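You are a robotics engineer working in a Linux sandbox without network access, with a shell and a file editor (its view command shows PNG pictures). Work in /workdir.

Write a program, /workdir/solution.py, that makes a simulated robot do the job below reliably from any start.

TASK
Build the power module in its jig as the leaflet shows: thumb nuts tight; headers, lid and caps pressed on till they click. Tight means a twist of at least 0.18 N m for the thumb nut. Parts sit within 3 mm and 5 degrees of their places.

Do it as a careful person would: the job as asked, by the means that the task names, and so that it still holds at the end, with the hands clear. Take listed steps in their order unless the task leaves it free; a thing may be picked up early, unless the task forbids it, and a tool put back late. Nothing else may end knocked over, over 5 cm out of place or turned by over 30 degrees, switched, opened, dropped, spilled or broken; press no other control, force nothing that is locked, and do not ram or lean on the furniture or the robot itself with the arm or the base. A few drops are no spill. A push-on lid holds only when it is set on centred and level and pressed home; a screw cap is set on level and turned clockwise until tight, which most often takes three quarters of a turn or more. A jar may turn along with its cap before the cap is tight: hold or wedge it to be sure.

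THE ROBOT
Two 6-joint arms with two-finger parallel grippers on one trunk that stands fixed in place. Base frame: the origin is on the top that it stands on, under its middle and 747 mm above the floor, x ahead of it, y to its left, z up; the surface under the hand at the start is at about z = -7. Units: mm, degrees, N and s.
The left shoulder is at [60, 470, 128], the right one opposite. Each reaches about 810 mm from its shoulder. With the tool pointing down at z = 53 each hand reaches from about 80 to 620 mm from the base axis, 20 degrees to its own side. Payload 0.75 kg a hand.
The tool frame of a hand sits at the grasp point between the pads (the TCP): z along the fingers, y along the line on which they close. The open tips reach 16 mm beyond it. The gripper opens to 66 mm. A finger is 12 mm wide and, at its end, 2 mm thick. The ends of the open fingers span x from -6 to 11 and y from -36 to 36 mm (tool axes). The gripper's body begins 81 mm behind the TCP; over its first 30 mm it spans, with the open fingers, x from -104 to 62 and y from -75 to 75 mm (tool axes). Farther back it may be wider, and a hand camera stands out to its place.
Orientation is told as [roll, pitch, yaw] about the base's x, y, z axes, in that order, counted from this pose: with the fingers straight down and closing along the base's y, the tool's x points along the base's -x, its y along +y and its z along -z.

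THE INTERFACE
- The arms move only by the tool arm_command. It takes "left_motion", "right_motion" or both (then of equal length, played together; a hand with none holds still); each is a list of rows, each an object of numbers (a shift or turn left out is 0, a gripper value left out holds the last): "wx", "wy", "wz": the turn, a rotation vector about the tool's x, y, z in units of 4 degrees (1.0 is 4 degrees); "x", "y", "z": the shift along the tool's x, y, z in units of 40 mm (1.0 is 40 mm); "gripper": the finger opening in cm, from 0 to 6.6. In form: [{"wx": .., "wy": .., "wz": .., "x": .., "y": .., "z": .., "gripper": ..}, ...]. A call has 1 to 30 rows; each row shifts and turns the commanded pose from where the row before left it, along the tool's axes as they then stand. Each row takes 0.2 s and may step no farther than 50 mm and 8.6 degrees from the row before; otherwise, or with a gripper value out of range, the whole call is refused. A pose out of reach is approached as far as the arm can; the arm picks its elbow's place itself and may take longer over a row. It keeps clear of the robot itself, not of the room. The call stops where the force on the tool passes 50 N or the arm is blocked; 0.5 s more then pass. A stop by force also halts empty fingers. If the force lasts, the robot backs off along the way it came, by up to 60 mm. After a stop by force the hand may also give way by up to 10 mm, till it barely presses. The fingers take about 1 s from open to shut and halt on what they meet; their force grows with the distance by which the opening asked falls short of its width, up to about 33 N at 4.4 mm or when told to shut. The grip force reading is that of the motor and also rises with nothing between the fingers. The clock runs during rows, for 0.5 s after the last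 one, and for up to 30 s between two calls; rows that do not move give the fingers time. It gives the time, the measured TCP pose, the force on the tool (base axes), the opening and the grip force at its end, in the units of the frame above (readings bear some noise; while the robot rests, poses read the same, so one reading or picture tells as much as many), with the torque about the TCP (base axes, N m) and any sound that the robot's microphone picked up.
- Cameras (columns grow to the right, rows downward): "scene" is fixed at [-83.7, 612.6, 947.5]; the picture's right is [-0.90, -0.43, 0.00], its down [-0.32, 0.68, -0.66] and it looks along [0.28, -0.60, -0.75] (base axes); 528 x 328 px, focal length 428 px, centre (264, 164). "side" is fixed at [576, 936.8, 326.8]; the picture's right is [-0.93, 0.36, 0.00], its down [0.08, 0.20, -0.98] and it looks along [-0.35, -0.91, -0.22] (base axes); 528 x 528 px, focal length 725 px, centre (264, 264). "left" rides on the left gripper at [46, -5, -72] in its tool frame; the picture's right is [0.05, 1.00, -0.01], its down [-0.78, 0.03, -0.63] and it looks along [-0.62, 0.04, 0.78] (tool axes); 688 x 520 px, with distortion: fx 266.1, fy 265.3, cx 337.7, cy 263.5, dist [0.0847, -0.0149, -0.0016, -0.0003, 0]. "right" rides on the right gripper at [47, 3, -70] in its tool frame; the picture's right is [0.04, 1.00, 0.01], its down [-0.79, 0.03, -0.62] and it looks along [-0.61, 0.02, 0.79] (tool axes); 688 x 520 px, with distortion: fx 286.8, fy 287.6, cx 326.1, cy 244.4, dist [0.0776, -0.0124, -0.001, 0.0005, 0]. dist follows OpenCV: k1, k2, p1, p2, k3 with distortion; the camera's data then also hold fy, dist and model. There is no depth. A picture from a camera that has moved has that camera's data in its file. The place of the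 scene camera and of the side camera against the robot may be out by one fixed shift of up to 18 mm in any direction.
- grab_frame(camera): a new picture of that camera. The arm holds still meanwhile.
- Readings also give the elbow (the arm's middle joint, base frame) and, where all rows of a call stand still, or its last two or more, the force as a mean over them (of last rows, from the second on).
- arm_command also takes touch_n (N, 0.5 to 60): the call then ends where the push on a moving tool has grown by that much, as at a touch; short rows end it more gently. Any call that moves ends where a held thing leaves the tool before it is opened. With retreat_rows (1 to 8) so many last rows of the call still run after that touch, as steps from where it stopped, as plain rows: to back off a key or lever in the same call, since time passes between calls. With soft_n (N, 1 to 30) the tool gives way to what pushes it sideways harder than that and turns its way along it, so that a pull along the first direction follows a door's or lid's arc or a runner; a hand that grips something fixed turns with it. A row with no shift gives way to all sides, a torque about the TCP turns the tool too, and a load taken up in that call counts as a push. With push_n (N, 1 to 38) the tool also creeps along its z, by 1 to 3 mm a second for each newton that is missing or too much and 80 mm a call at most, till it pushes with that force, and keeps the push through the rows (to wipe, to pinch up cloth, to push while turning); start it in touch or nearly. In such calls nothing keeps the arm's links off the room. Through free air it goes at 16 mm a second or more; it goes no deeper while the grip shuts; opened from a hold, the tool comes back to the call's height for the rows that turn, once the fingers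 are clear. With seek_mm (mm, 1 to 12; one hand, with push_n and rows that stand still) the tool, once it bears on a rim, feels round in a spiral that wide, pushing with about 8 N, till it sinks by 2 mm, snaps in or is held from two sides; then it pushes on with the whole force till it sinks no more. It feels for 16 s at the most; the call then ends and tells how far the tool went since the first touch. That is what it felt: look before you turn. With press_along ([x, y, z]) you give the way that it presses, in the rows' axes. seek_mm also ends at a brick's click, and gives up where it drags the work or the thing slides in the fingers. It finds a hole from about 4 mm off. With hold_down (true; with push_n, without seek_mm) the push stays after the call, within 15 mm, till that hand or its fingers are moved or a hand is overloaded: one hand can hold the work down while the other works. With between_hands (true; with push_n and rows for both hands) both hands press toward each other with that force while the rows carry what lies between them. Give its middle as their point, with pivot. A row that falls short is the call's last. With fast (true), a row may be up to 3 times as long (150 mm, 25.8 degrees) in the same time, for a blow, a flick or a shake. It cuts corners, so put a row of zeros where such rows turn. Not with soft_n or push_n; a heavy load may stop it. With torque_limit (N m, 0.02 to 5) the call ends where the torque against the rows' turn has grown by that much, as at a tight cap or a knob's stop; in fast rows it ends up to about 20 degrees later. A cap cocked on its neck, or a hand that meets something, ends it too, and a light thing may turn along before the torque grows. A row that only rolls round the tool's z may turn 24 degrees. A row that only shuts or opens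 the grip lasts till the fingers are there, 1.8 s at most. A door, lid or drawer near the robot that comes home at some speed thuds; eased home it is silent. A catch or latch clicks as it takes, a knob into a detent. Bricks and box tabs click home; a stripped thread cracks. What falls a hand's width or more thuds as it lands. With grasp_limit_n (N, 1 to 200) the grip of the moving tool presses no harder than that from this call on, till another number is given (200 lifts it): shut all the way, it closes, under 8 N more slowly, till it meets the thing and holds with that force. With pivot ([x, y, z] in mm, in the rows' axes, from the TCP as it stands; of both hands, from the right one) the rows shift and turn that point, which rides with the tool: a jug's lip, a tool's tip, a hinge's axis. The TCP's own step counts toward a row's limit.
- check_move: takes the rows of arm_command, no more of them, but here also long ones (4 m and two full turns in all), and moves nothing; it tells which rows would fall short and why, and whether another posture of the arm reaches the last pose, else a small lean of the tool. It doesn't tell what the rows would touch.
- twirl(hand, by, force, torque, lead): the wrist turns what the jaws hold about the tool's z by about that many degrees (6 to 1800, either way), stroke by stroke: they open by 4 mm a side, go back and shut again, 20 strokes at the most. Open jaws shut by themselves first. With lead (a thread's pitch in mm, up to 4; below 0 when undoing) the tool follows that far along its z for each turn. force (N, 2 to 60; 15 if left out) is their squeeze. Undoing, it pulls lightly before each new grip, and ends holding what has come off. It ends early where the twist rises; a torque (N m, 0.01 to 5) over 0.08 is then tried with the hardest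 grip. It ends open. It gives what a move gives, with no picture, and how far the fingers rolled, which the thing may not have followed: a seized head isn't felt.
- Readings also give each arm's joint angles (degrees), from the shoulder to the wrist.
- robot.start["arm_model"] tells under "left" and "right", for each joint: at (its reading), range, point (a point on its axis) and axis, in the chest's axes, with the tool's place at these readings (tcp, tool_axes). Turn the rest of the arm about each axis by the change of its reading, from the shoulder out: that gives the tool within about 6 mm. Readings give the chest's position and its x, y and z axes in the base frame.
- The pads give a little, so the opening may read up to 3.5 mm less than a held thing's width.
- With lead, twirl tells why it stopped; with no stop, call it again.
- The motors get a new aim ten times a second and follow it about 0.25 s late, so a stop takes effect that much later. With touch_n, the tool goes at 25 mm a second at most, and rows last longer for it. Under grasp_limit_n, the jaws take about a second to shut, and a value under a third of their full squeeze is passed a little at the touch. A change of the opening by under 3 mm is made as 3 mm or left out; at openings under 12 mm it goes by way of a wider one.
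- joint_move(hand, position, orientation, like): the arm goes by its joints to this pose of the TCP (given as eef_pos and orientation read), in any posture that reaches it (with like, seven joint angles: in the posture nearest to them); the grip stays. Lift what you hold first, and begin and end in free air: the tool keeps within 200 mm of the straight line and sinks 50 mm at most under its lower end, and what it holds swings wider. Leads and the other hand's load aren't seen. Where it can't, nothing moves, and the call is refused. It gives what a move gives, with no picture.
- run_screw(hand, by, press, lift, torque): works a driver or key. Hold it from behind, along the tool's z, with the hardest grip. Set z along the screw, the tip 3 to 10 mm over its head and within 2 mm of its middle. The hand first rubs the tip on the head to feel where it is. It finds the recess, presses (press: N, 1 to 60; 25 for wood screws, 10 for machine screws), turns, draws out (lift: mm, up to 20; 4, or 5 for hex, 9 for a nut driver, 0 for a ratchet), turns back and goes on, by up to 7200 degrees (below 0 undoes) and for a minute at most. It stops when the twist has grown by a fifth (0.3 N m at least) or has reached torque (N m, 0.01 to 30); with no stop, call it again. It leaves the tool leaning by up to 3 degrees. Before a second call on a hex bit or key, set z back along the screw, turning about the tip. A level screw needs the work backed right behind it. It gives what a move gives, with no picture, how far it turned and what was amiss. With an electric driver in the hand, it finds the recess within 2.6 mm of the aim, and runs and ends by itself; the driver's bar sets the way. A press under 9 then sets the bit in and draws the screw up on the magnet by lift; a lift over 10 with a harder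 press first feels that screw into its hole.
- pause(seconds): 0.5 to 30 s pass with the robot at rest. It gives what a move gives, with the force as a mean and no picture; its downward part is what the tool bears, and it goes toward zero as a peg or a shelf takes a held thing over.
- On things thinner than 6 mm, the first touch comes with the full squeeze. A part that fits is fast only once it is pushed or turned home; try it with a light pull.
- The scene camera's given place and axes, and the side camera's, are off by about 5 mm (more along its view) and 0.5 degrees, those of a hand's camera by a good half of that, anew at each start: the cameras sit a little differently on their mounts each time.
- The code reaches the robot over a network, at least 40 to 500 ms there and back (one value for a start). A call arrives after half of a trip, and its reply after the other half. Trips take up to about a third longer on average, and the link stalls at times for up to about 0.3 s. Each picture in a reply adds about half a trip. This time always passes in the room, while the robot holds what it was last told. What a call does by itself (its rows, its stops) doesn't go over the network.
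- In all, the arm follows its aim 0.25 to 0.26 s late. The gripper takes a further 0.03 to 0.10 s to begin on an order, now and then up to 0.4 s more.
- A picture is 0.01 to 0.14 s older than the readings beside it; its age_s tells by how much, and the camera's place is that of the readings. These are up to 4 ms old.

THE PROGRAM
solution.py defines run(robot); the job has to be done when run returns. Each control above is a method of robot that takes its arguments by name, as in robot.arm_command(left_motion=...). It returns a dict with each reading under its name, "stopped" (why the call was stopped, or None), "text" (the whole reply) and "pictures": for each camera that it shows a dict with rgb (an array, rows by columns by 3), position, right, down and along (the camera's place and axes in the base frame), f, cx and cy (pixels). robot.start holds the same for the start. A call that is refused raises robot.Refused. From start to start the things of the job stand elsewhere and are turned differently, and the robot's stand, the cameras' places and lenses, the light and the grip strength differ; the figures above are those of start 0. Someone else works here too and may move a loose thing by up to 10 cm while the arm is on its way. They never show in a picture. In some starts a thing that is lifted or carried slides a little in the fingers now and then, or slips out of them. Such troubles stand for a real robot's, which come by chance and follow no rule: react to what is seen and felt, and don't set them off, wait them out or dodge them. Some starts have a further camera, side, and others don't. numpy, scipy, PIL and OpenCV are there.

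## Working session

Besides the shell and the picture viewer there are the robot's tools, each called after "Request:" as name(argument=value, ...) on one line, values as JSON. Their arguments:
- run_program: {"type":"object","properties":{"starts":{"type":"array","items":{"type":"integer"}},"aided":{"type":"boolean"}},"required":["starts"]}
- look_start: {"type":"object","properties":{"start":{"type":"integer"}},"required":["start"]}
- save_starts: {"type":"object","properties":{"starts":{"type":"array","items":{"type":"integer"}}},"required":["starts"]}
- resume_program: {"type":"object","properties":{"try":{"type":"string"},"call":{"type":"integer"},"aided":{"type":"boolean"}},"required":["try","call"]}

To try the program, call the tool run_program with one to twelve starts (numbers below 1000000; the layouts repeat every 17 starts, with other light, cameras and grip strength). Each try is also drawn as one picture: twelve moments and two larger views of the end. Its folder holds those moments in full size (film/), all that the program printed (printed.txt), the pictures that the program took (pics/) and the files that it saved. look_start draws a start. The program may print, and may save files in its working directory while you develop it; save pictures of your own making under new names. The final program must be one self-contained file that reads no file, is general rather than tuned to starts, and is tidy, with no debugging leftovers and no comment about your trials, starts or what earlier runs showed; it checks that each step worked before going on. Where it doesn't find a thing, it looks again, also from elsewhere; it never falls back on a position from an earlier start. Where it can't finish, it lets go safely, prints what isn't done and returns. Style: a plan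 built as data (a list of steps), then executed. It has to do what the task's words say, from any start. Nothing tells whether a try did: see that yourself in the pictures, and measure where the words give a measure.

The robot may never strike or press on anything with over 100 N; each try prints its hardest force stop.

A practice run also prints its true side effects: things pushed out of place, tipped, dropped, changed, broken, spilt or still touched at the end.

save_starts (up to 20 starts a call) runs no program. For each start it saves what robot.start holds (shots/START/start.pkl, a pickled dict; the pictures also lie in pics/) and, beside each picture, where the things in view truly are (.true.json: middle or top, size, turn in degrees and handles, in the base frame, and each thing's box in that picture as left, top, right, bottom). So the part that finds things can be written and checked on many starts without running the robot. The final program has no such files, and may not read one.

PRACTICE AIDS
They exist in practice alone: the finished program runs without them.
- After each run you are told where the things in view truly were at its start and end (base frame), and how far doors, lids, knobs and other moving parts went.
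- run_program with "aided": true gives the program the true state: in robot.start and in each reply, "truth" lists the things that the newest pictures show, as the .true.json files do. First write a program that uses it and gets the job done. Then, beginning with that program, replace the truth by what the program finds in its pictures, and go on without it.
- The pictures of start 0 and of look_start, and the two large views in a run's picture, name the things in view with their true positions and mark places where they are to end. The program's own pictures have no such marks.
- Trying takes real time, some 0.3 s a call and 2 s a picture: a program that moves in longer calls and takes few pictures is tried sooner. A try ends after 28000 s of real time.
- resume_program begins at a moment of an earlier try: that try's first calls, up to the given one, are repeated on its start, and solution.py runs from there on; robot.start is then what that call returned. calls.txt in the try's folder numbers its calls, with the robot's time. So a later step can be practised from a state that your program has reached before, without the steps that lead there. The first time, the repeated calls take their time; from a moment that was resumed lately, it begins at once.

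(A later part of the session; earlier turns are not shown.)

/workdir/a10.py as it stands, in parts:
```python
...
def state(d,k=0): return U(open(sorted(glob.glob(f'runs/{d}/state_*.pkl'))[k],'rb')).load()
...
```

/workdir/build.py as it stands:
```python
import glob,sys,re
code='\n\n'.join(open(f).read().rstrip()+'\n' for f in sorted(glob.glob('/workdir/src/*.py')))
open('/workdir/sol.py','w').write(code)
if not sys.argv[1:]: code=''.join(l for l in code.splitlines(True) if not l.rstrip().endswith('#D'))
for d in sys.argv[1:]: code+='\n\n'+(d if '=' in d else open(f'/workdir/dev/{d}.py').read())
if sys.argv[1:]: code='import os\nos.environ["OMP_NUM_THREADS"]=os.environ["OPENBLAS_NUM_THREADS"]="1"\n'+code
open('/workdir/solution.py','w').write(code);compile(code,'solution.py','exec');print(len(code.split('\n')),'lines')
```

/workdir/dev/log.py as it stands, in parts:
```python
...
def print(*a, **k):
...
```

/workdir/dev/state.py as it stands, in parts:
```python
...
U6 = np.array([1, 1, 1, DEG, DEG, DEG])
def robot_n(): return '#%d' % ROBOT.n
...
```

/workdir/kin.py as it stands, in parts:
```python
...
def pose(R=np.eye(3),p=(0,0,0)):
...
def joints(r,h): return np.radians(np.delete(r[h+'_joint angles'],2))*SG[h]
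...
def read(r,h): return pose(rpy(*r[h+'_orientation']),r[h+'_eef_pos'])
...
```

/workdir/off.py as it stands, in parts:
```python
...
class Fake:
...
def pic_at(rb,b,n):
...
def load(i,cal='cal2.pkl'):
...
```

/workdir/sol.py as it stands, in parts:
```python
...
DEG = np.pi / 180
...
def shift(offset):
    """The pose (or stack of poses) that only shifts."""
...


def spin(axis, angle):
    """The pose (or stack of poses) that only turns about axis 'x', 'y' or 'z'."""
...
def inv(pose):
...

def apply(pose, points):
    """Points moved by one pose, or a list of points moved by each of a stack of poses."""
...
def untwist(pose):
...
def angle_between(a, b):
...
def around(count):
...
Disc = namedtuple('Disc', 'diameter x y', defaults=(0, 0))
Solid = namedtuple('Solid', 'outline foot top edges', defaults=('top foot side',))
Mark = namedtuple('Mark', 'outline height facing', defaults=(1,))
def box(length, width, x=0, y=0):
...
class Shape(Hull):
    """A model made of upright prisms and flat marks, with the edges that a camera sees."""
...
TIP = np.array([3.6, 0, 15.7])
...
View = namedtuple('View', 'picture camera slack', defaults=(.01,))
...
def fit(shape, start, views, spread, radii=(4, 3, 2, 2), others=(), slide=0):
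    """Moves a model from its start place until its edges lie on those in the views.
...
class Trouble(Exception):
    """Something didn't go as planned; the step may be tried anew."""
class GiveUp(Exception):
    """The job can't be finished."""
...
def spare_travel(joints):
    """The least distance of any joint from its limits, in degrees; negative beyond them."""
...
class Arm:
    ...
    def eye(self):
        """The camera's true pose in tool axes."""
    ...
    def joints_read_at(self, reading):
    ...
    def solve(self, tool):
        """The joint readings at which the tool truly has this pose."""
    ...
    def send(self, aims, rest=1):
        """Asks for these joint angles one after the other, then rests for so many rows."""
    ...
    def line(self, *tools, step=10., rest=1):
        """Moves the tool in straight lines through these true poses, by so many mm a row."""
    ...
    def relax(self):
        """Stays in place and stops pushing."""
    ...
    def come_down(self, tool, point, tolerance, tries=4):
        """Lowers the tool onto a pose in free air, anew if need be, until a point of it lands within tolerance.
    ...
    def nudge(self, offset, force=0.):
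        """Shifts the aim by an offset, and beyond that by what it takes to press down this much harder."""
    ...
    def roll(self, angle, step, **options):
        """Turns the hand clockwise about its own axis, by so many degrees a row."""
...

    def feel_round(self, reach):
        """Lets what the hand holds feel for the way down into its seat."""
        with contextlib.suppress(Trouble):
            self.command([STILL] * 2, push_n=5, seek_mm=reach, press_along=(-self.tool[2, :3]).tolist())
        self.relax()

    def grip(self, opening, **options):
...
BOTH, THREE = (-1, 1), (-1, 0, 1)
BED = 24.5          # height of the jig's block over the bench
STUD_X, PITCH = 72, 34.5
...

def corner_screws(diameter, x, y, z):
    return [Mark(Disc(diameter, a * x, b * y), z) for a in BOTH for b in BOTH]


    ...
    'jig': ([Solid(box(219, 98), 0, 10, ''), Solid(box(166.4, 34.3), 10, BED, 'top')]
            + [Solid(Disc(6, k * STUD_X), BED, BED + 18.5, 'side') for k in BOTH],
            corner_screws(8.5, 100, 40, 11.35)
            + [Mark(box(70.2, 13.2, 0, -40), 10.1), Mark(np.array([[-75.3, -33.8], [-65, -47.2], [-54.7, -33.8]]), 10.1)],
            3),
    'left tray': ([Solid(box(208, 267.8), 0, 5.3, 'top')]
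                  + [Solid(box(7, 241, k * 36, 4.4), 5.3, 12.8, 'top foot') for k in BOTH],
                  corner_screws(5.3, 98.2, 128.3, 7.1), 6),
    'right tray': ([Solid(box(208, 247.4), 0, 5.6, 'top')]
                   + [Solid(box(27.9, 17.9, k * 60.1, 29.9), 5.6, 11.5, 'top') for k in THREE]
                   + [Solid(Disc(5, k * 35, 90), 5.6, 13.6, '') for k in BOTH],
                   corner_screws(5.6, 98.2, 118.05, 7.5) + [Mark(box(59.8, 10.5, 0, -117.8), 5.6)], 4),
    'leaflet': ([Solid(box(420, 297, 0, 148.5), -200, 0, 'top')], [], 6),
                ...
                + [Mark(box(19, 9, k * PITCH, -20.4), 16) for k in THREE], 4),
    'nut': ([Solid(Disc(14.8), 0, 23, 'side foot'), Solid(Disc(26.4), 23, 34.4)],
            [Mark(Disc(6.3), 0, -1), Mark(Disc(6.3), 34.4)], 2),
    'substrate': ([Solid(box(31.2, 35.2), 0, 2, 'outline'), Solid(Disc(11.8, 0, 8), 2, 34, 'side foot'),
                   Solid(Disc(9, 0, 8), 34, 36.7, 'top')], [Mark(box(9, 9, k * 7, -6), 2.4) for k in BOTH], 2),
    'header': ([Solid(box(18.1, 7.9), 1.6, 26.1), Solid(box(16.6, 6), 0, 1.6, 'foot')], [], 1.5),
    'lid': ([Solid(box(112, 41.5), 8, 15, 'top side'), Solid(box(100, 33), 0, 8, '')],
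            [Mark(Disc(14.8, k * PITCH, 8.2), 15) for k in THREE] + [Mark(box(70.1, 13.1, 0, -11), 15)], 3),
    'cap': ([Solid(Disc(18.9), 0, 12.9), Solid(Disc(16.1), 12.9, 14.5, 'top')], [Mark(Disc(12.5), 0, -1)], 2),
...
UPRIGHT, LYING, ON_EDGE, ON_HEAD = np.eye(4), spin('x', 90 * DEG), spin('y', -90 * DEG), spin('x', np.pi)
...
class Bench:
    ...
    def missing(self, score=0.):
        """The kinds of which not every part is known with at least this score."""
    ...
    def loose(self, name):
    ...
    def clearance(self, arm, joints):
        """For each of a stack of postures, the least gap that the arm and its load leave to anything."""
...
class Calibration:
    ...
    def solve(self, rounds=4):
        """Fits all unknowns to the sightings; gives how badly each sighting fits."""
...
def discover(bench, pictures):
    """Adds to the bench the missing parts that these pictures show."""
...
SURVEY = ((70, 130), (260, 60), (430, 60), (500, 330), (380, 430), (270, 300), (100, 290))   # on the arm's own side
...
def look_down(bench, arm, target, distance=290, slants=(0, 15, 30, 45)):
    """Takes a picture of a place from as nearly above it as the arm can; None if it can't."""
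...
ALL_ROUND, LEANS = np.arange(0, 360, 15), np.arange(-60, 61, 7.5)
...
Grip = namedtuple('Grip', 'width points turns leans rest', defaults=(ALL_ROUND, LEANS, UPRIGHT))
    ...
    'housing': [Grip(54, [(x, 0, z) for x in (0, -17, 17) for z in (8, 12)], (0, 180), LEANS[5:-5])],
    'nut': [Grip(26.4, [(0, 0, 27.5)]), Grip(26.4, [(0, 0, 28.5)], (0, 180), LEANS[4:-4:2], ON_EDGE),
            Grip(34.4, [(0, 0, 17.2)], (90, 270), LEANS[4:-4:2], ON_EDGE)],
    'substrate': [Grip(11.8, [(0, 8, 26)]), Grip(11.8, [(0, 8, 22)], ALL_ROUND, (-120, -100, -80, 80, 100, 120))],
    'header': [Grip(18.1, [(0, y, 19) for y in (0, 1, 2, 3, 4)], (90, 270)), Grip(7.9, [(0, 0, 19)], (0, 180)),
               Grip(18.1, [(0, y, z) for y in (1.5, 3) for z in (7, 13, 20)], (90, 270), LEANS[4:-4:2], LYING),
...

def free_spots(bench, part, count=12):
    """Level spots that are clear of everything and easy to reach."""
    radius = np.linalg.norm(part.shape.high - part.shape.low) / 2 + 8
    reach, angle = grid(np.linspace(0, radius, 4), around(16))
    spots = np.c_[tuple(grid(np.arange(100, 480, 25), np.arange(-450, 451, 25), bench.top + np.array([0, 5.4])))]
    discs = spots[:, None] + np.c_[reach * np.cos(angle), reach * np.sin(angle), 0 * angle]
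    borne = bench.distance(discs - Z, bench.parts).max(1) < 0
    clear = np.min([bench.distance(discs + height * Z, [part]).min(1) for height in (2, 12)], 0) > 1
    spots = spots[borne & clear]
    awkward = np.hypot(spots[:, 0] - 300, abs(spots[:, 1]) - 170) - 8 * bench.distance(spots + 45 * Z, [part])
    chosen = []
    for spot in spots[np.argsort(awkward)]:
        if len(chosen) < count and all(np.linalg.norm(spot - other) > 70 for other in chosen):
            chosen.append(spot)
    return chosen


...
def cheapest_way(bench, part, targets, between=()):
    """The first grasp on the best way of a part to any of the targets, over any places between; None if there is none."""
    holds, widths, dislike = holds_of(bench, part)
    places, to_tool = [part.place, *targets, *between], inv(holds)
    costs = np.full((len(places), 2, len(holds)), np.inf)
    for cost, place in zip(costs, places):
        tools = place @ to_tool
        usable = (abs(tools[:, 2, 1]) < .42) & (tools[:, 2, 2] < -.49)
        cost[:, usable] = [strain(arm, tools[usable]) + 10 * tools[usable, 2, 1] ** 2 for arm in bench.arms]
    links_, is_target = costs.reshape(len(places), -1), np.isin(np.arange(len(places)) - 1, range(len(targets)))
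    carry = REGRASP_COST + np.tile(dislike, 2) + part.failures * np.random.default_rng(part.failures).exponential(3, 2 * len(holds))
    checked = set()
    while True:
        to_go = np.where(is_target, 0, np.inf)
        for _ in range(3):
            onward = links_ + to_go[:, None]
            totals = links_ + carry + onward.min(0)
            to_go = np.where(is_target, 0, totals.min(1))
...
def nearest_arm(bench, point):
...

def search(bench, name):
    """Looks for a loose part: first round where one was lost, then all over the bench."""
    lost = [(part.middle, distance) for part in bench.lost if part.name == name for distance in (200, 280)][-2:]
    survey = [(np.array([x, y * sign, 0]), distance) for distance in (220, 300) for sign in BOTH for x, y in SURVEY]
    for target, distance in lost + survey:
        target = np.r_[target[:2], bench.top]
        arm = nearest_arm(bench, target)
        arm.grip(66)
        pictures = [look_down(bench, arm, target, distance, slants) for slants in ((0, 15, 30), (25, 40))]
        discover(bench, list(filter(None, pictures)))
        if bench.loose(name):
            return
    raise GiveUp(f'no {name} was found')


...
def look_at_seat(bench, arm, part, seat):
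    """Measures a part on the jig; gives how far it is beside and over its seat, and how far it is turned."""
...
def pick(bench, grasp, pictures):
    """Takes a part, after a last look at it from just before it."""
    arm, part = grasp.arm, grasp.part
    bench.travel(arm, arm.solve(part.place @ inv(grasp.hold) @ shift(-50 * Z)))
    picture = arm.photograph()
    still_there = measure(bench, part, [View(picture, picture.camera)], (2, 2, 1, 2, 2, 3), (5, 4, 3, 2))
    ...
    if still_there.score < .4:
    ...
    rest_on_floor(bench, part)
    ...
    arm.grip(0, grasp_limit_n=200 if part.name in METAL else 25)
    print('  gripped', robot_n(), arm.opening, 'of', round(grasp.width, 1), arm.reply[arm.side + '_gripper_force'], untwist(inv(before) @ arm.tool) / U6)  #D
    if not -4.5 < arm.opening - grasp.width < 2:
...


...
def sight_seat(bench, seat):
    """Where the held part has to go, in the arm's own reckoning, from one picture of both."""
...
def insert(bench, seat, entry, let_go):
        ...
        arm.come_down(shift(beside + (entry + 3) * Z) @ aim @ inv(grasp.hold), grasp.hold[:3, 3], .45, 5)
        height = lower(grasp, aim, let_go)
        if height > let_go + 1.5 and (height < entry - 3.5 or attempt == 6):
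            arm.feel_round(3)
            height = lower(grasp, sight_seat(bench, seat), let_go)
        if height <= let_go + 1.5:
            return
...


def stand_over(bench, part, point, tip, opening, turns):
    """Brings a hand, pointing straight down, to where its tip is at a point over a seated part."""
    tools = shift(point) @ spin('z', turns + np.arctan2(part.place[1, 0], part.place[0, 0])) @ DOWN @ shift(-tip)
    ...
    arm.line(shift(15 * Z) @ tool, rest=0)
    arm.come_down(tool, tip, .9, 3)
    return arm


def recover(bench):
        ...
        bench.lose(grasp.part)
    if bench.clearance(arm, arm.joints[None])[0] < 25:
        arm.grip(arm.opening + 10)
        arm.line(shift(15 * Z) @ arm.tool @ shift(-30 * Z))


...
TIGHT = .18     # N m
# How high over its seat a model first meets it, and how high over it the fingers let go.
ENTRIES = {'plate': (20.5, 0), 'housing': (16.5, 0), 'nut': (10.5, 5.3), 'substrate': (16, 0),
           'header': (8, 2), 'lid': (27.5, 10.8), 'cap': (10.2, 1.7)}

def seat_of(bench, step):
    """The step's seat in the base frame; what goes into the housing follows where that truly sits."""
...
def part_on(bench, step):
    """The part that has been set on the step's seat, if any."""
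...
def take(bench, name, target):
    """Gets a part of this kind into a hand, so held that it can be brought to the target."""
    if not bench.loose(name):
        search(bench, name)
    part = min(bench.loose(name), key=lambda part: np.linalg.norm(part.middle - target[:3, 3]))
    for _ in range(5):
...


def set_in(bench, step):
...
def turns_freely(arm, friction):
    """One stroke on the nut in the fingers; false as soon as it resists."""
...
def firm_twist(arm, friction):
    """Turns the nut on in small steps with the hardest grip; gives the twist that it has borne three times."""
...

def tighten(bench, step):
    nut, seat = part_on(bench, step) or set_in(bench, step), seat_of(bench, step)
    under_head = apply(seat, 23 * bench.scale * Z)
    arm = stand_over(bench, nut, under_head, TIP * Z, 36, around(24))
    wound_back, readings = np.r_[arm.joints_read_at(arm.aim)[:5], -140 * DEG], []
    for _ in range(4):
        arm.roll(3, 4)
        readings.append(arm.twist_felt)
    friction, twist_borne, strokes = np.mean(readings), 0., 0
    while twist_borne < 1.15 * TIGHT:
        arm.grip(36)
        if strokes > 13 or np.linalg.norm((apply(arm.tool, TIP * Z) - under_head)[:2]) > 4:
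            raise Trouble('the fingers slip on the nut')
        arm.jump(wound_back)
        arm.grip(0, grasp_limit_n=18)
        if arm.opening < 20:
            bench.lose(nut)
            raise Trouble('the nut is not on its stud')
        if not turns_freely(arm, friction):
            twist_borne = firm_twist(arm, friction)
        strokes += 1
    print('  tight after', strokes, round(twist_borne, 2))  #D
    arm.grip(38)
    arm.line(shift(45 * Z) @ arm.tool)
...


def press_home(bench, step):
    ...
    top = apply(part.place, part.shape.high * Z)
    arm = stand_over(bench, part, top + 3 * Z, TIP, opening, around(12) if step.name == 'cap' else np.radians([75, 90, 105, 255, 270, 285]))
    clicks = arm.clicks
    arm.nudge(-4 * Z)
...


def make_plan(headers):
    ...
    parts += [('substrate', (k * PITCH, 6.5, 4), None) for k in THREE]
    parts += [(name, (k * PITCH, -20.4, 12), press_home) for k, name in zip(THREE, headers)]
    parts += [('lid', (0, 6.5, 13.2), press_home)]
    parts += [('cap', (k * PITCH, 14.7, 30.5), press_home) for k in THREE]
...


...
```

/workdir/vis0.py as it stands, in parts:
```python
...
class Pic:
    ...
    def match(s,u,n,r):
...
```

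View /workdir/v/m.png

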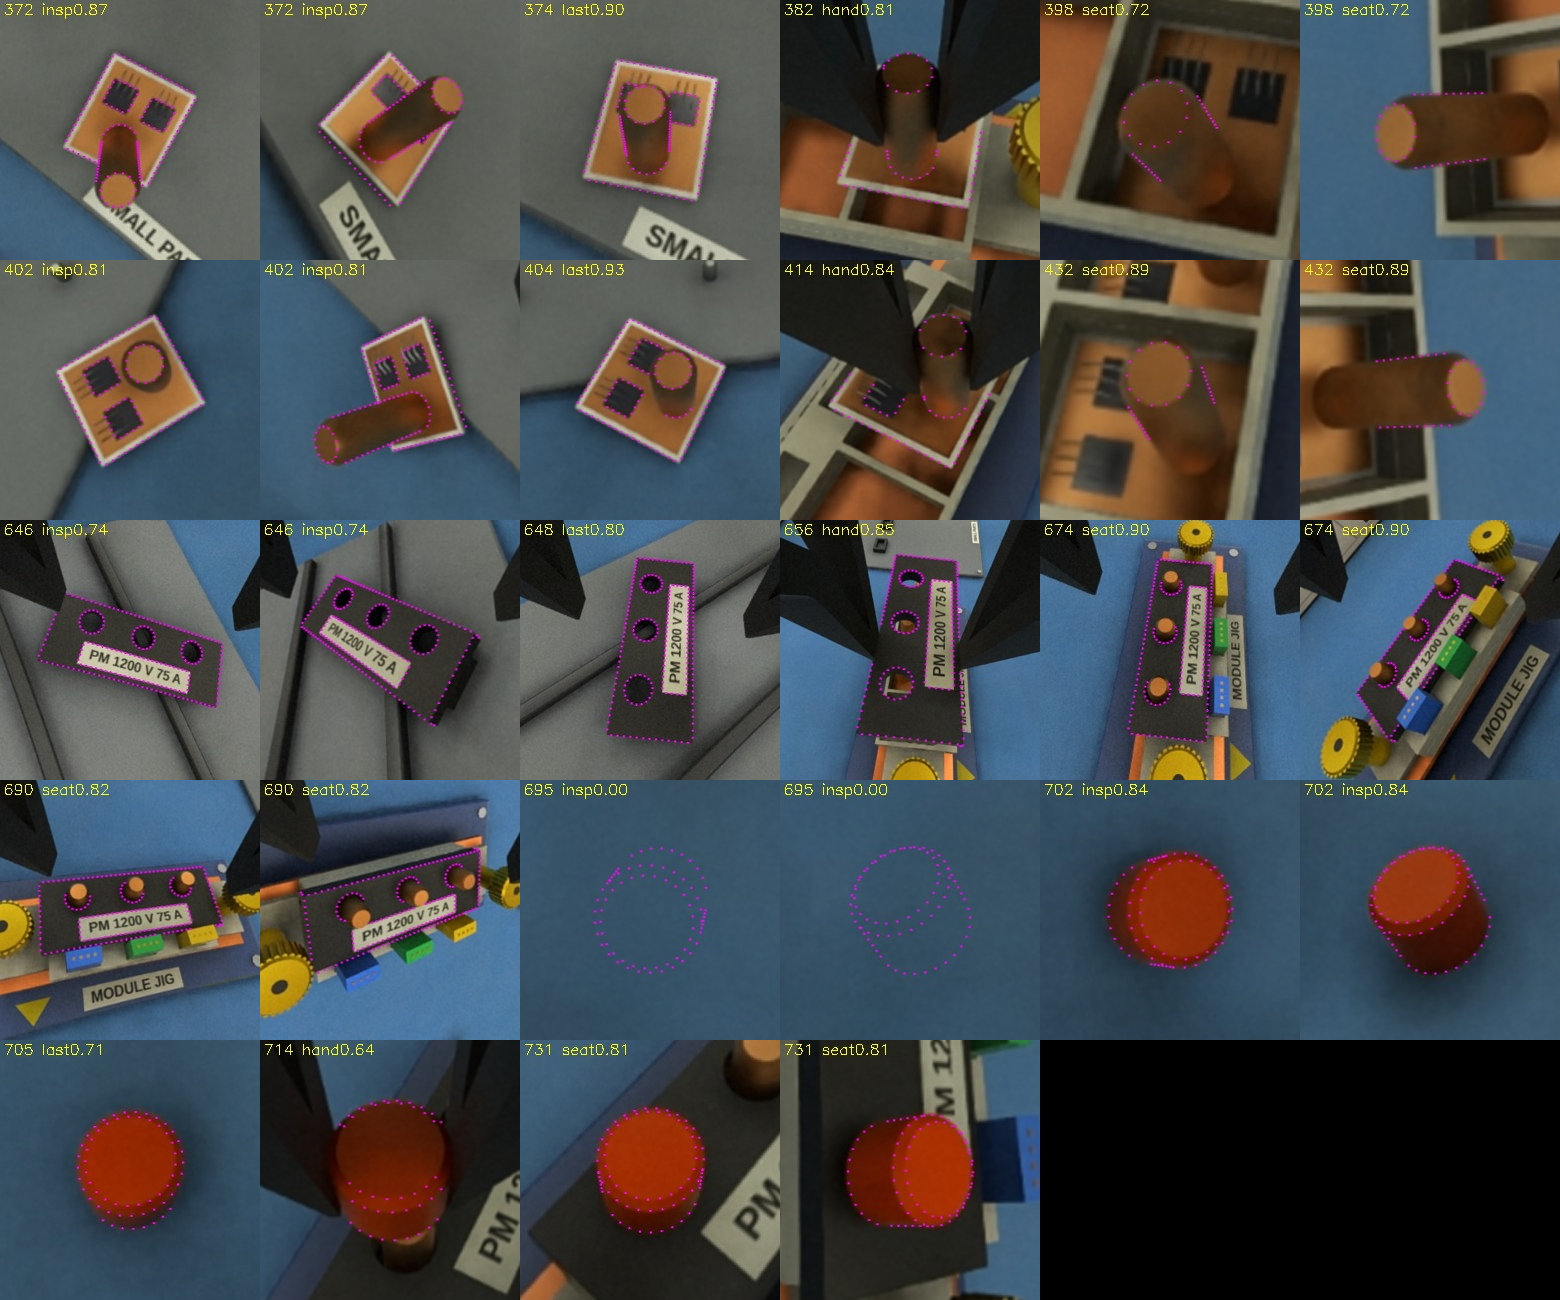

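```bash
cd /workdir && cat > a21.py <<'EOF'
from a10 import *
def fits(d):
    f=open(f'runs/{d}/fits.pkl','rb');L=[]
    while 1:
        try: L.append(pickle.load(f))
        except Exception: return L
def groups(runs,name,tags=('insp','seat'),least=.55):
    G=[]
    for d in runs:
        b=state(d)[0];rb=Fake('runs/'+d)
        for tag,n,side,place,cam,step in fits(d):
            if step.split()[-1]==name and tag[:4] in tags and float(tag[4:])>least:
                v=View(pic_at(rb,b,n),cam,.3)
                if G and np.allclose(G[-1][1],place): G[-1][2].append(v)
                else: G.append([b.scale,place,[v],tag,d])
    return G
M={'nut':(lambda p:([Solid(Disc(p[0]),0,p[1],'side foot'),Solid(Disc(p[2]),p[3],p[4]),Solid(Disc(p[5]),p[1],p[6],'top foot')],[Mark(Disc(p[7]),0,-1),Mark(Disc(p[7]),p[6])],2),[14.8,22.6,27.2,23.4,34,24,35,6.3],('insp','seat')),
'substrate':(lambda p:([Solid(box(p[0],p[1]),0,p[2],'outline'),Solid(Disc(p[3],0,p[4]),2,p[5],'side foot'),Solid(Disc(p[6],0,p[4]),p[5],p[7],'top')],[Mark(box(p[8],p[8],k*p[9],p[10]),p[11]) for k in BOTH],2),[31.2,35.2,2,11.8,8,34,9.3,36.7,9,7,-6,2.4],('insp',)),
'lid':(lambda p:([Solid(box(p[0],p[1]),8,15,'top side'),Solid(box(100,33),0,8,'')],[Mark(Disc(p[2],k*PITCH,p[3]),15) for k in THREE]+[Mark(box(p[4],p[5],0,p[6]),p[7])],3),[112,41.5,14.8,8.2,70.1,13.1,-11,15.1],('insp','seat'))}
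if __name__=='__main__':
  runs=[f'018_start{i}' for i in (0,1,2,3,4,6)]
  for name in sys.argv[1:]:
    f,p,tags=M[name];p=np.array(p,float);G=groups(runs,name,tags);print(name,len(G))
    def ev(p,keep=False):
        S={};t=[]
        for g in G:
            if g[0] not in S: S[g[0]]=Shape(*f(p),g[0])
            r=fit(S[g[0]],g[1],g[2],(2,2,2,3,3,3),(3,2) if keep else (2,));t.append(r.score)
            if keep: g[1]=r.place
        return np.mean(t)
    for h in (.4,.3,.2,.2):
        for k in range(len(p)):
            e=np.eye(len(p))[k]*h;a,b_,c=ev(p-e),ev(p,1),ev(p+e)
            p+=e*(np.clip(.5*(a-c)/(a-2*b_+c),-1,1) if a-2*b_+c<0 else np.sign(c-a)*.5)
        print(round(ev(p,1),3),p)
EOF
time (python3 a21.py nut > /tmp/n.txt & python3 a21.py substrate lid; wait; cat /tmp/n.txt)
```

```text
substrate 9
0.911 [30.89 34.92  2.2  11.89  8.06 34.02  9.12 36.72  9.11  7.02 -6.03  2.3 ]
0.914 [30.8  34.88  2.2  11.9   8.05 34.02  9.03 36.66  9.11  7.01 -6.01  2.26]
0.916 [30.75 34.84  2.23 11.9   8.06 34.02  9.01 36.62  9.1   7.01 -6.03  2.27]
0.918 [30.72 34.82  2.23 11.89  8.05 34.02  9.01 36.58  9.1   7.   -6.02  2.18]
lid 9
0.842 [111.92  41.23  14.77   8.2   70.22  13.2  -11.08  15.44]
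0.843 [111.78  41.29  14.78   8.17  70.1   13.13 -11.06  15.51]
0.844 [111.78  41.28  14.79   8.18  70.11  13.13 -11.06  15.49]
0.843 [111.77  41.28  14.78   8.17  70.1   13.12 -11.05  15.47]
nut 39
0.68 [14.87 22.57 27.   23.32 33.97 24.   35.11  6.28]
0.69 [14.9  22.54 26.92 23.27 33.97 23.98 35.15  6.27]
0.693 [14.91 22.52 26.89 23.25 33.99 23.97 35.17  6.27]
0.696 [14.91 22.51 26.86 23.24 34.   23.96 35.19  6.26]
real	0m12.588s
user	0m20.162s
sys	0m0.194s
```

```bash
cd /workdir && cat > ed.py <<'EOF'
import glob
def sub(f,*pairs):
    p=glob.glob(f'/workdir/src/{f}_*.py')[0];s=open(p).read()
    for a,b in zip(pairs[::2],pairs[1::2]):
        assert s.count(a)==1,(s.count(a),a)
        s=s.replace(a,b)
    open(p,'w').write(s)
def fn(f,name,new):
    """replace a whole function or method"""
    import re
    p=glob.glob(f'/workdir/src/{f}_*.py')[0];L=open(p).read().split('\n')
    i=[k for k,l in enumerate(L) if re.match(rf'\s*def {name}\(',l)];assert len(i)==1,name;i=i[0];ind=len(L[i])-len(L[i].lstrip())
    j=next((k for k in range(i+1,len(L)) if L[k].strip() and len(L[k])-len(L[k].lstrip())<=ind),len(L))
    while not L[j-1].strip(): j-=1
    L[i:j]=new.strip('\n').split('\n');open(p,'w').write('\n'.join(L))
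EOF
python3 - <<'EOF'
from ed import *
sub(50,"""def corner_screws(diameter, x, y, z):
    return [Mark(Disc(diameter, a * x, b * y), z) for a in BOTH for b in BOTH]""","""def corner_screws(diameter, x, y, z):
    return [Solid(Disc(diameter, a * x, b * y), 0, z, 'top') for a in BOTH for b in BOTH]""",
"""            + [Solid(Disc(6, k * STUD_X), BED, BED + 18.5, 'side') for k in BOTH],
            corner_screws(8.5, 100, 40, 11.35)
            + [Mark(box(70.2, 13.2, 0, -40), 10.1), Mark(np.array([[-75.3, -33.8], [-65, -47.2], [-54.7, -33.8]]), 10.1)],
            3),""","""            + [Solid(Disc(6, k * STUD_X), BED, BED + 18.5, 'side') for k in BOTH] + corner_screws(8.5, 100, 40, 11.35),
            [Mark(box(70.2, 13.2, 0, -40), 10.1), Mark(np.array([[-75.3, -33.8], [-65, -47.2], [-54.7, -33.8]]), 10.1)], 3),""",
"""'top foot') for k in BOTH],
                  corner_screws(5.3, 98.2, 128.3, 7.1), 6),""","""'top foot') for k in BOTH]
                  + corner_screws(5.3, 98.2, 128.3, 7.1), [], 6),""",
"""13.6, '') for k in BOTH],
                   corner_screws(5.6, 98.2, 118.05, 7.5) + [Mark(box(59.8, 10.5, 0, -117.8), 5.6)], 4),""","""13.6, '') for k in BOTH] + corner_screws(5.6, 98.2, 118.05, 7.5),
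                   [Mark(box(59.8, 10.5, 0, -117.8), 5.6)], 4),""",
"""    'nut': ([Solid(Disc(14.8), 0, 23, 'side foot'), Solid(Disc(26.4), 23, 34.4)],
            [Mark(Disc(6.3), 0, -1), Mark(Disc(6.3), 34.4)], 2),""","""    'nut': ([Solid(Disc(14.9), 0, 22.5, 'side foot'), Solid(Disc(26.9), 23.3, 34), Solid(Disc(24), 22.5, 35.1, 'top foot')],
            [Mark(Disc(6.3), 0, -1), Mark(Disc(6.3), 35.1)], 2),""",
"box(31.2, 35.2), 0, 2,","box(30.9, 34.9), 0, 2.2,","box(112, 41.5), 8","box(111.8, 41.3), 8","box(70.1, 13.1, 0, -11), 15)","box(70.1, 13.1, 0, -11), 15.4)")
sub(80,"""    'nut': [Grip(26.4, [(0, 0, 27.5)]), Grip(26.4, [(0, 0, 28.5)], (0, 180), LEANS[4:-4:2], ON_EDGE),
            Grip(34.4, [(0, 0, 17.2)], (90, 270), LEANS[4:-4:2], ON_EDGE)],""","""    'nut': [Grip(26.4, [(0, 0, 27.5)]), Grip(26.4, [(0, 0, 28.5)], (0, 180), LEANS[4:-4:2], ON_EDGE),
            Grip(35.1, [(0, 0, 17.5)], (90, 270), LEANS[4:-4:2], ON_EDGE),
            Grip(26.4, [(0, 0, 27.5)], ALL_ROUND, (-52.5, -45, -37.5, 0, 37.5, 45, 52.5), ON_HEAD),
            Grip(14.9, [(0, 0, 13)], ALL_ROUND, (-45, 0, 45), ON_HEAD)],""",
"""    links_, is_target =""","""    costs[1:1 + len(targets)] += seen_end_on(bench.busy, part, holds)
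    links_, is_target =""",
"""def free_spots(""",'''def seen_end_on(arm, part, holds):
    """A cost for the holds in which the camera looks along a tall part, and so can't tell its tilt."""
    eyes = apply(inv(holds), arm.eye[None, :3, 3])[:, 0] - part.shape.middle
    return 9 * np.clip((32 - angle_between(eyes, Z) / DEG) / 12, 0, 1) * (part.shape.high[2] > part.shape.high[0])


def free_spots(''')
fn(40,'feel_round','''
    def wiggle(self):
        """Rocks the wrist a little to all sides, so that a held part slips off the ledge that it bears on."""
        aim, star = self.joints_read_at(self.aim), np.repeat(3 * around(7), 2)
        self.send([*(aim + .85 * DEG * np.c_[0 * star, 0 * star, 0 * star, np.cos(star), np.sin(star), np.sin(2 * star)]), aim])
''')
fn(85,'lower','''
def lower(grasp, seat, goal, guided):
    """Lowers the held part bit by bit to a height over its seat; gives the height reached.

    Where it stalls below the height from which its seat guides it, it is wiggled.
    """
    def height():
        return (grasp.arm.tool @ grasp.hold - seat)[2, 3]

    while height() > goal + 1:
        before, travel = height(), min(height() - goal + 1.5, 5)
        grasp.arm.nudge(-travel * Z)
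        print('    at', robot_n(), untwist(inv(seat) @ grasp.arm.tool @ grasp.hold) / U6, grasp.arm.reply[grasp.arm.side + '_wrist_force'])  #D
        if before - height() < .45 * travel:
            before = height()
            if goal + 1 < before < guided:
                grasp.arm.wiggle()
                print('    at', robot_n(), untwist(inv(seat) @ grasp.arm.tool @ grasp.hold) / U6, 'wiggled')  #D
            if before - height() < .8:
                break
    return height()
''')
sub(85,"""        height = lower(grasp, aim, let_go)
        if height > let_go + 1.5 and (height < entry - 3.5 or attempt == 6):
            arm.feel_round(3)
            height = lower(grasp, sight_seat(bench, seat), let_go)
""","""        height = lower(grasp, aim, let_go, entry - 3.5 if attempt < 5 else entry + 3)
""",
"""    print('  gripped'""","""    if arm.opening > grasp.width + 2:
        arm.relax()
        arm.grip(0)
    print('  gripped'""",
"""    if bench.clearance(arm, arm.joints[None])[0] < 25:
        arm.grip(arm.opening + 10)
        arm.line(shift(15 * Z) @ arm.tool @ shift(-30 * Z))""","""    if bench.clearance(arm, arm.joints[None])[0] < 12:
        arm.grip(arm.opening + 10)
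        ways_out = [shift(up * Z) @ arm.tool @ shift(-back * Z) for up, back in ((15, 30), (30, 0), (0, 30))]
        arm.line(max(ways_out, key=lambda tool: min(spare_travel(arm.solve(tool)), 0)))""")
fn(82,'search','''
def search(bench, name):
    """Looks for a missing part round where it was lost and, unless another will do for now, all over the bench."""
    near = [(part.middle, distance) for part in bench.lost if part.name == name for distance in (200, 280)][-2:]
    survey = [(np.array([x, y * sign, 0]), distance) for distance in (220, 300) for sign in BOTH for x, y in SURVEY]
    for index, (target, distance) in enumerate(near + survey):
        if name not in bench.missing() or index >= len(near) and bench.loose(name):
            return
        target = np.r_[target[:2], bench.top]
        arm = nearest_arm(bench, target)
        arm.grip(66)
        pictures = [look_down(bench, arm, target, distance, slants) for slants in ((0, 15, 30), (25, 40))]
        discover(bench, list(filter(None, pictures)))
''')
sub(90,"""    if not bench.loose(name):
        search(bench, name)
""","""    search(bench, name)
    if not bench.loose(name):
        raise GiveUp(f'no {name} was found')
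""","'nut': (10.5, 5.3)","'nut': (10.5, 5.8)","(k * PITCH, -20.4, 12)","(k * PITCH, -20.4, 12.4)","'header': (8, 2)","'header': (7.6, 1.6)","(0, 6.5, 13.2)","(0, 6.2, 13.2)")
fn(90,'tighten','''
def tighten(bench, step):
    nut, seat = part_on(bench, step) or set_in(bench, step), seat_of(bench, step)
    arm, tool = stand_over(bench, nut, apply(seat, 21 * bench.scale * Z), TIP * Z, 44, around(24))
    wound_back, readings = tool @ spin('z', -140 * DEG - arm.solve(tool)[5]), []
    for _ in range(4):
        arm.roll(3, 4)
        readings.append(arm.twist_felt)
    friction, twist_borne, strokes = np.mean(readings), 0., 0
    while twist_borne < 1.15 * TIGHT and strokes < 14:
        arm.come_down(wound_back, TIP * Z, 1.5, 2)
        arm.grip(0, grasp_limit_n=18)
        if arm.opening < 20:
            break
        if not turns_freely(arm, friction):
            twist_borne = firm_twist(arm, friction)
        arm.grip(44)
        strokes += 1
    print('  tight after', strokes, round(twist_borne, 2))  #D
    arm.line(shift(45 * Z) @ arm.tool)
    if look_at_seat(bench, arm, nut, seat)[1] > 1.8 or twist_borne < 1.15 * TIGHT:
        raise Trouble('the nut is not yet tight on the housing')
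''')
sub(90,"""    arm = stand_over(bench, part, top + 3 * Z, TIP, opening, around(12) if step.name == 'cap' else np.radians([75, 90, 105, 255, 270, 285]))
""","""    turns = around(12) if step.name == 'cap' else np.radians([75, 90, 105, 255, 270, 285])
    arm, tool = stand_over(bench, part, top + 3 * Z, TIP, opening, turns)
    arm.come_down(tool, TIP, .9, 3)
""")
sub(85,"""    arm.come_down(tool, tip, .9, 3)
    return arm
""","""    return arm, tool
""",'''"""Brings a hand, pointing straight down, to where its tip is at a point over a seated part."""''','''"""Brings a hand, pointing down, just over the pose with its tip at a point of a seated part; gives arm and pose."""''')
EOF
python3 build.py log state main "DEV.update(tries=4)"; cat a7.py | head -30
```

```text
1988 lines
from off import *
def seats(b):
    s=b.scale;J=b.fixtures['jig'].place;f=lambda x,y,z:J@shift(np.array([x,y,z+BED])*s)
    return [('plate',f(0,0,0),0),('housing',f(0,0,4),0)]+[('nut',f(k*72,0,10),0) for k in BOTH]+[('substrate',f(k*PITCH,6.5,4),0) for k in THREE]+[(n+' header',f(k*PITCH,-20.4,12),0) for k,n in zip(THREE,('blue','green','yellow'))]+[('lid',f(0,6.3,12),12)]+[('cap',f(k*PITCH,14.5,28),0) for k in THREE]
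if __name__=='__main__':
  for i in map(int,sys.argv[1:]):
    b,c,P=load2(i);L,leaf=pickle.load(open(survey_dir(i)+'/parts.pkl','rb'));b.parts=[Part(n,b.shapes[n],T) for n,T in L];b.fixtures['leaflet']=Thing('leaflet',model('leaflet'),leaf);b.unknown_height=0;o=[];t0=time.time()
    for n,S,h in seats(b):
        C=[p for p in b.parts if p.name==n and not p.seated]
        if not C: continue
        p=C[0];txt=n[:3]
        for k in range(4):
            g=choose_grasp(b,p,shift(h*Z)@S)
            if not g: txt+=' NONE %s'%p.middle.round();break
            a,t=p.place@inv(g.hold),g.target@inv(g.hold)
            txt+=' %s%.0f:%d/%d%s'%(g.arm.side[0],g.cost-4,angle_between(a[:3,2],-Z)/DEG+.5,angle_between(t[:3,2],-Z)/DEG+.5,'' if g.final else 'U' if g.target[2,2]>.9 else 'H' if g.target[2,2]<-.9 else 'L' if abs(g.target[2,1])>.9 else 'E')
            p.place=g.target
            if g.final: break
        if k or not g or g.cost>8: o.append(txt)
        p.place=S;p.seated=True
    print(i,'%.1fs'%(time.time()-t0),' | '.join(o))
```

```bash
cd /workdir && (setsid nohup sh -c 'while true; do free -m | awk "/Mem/{print \$7}" >> /tmp/mem.txt; sleep 15; done' >/dev/null 2>&1 &) ; sleep 1; cat /tmp/mem.txt
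```

```text
cat: /tmp/mem.txt: No such file or directory
```

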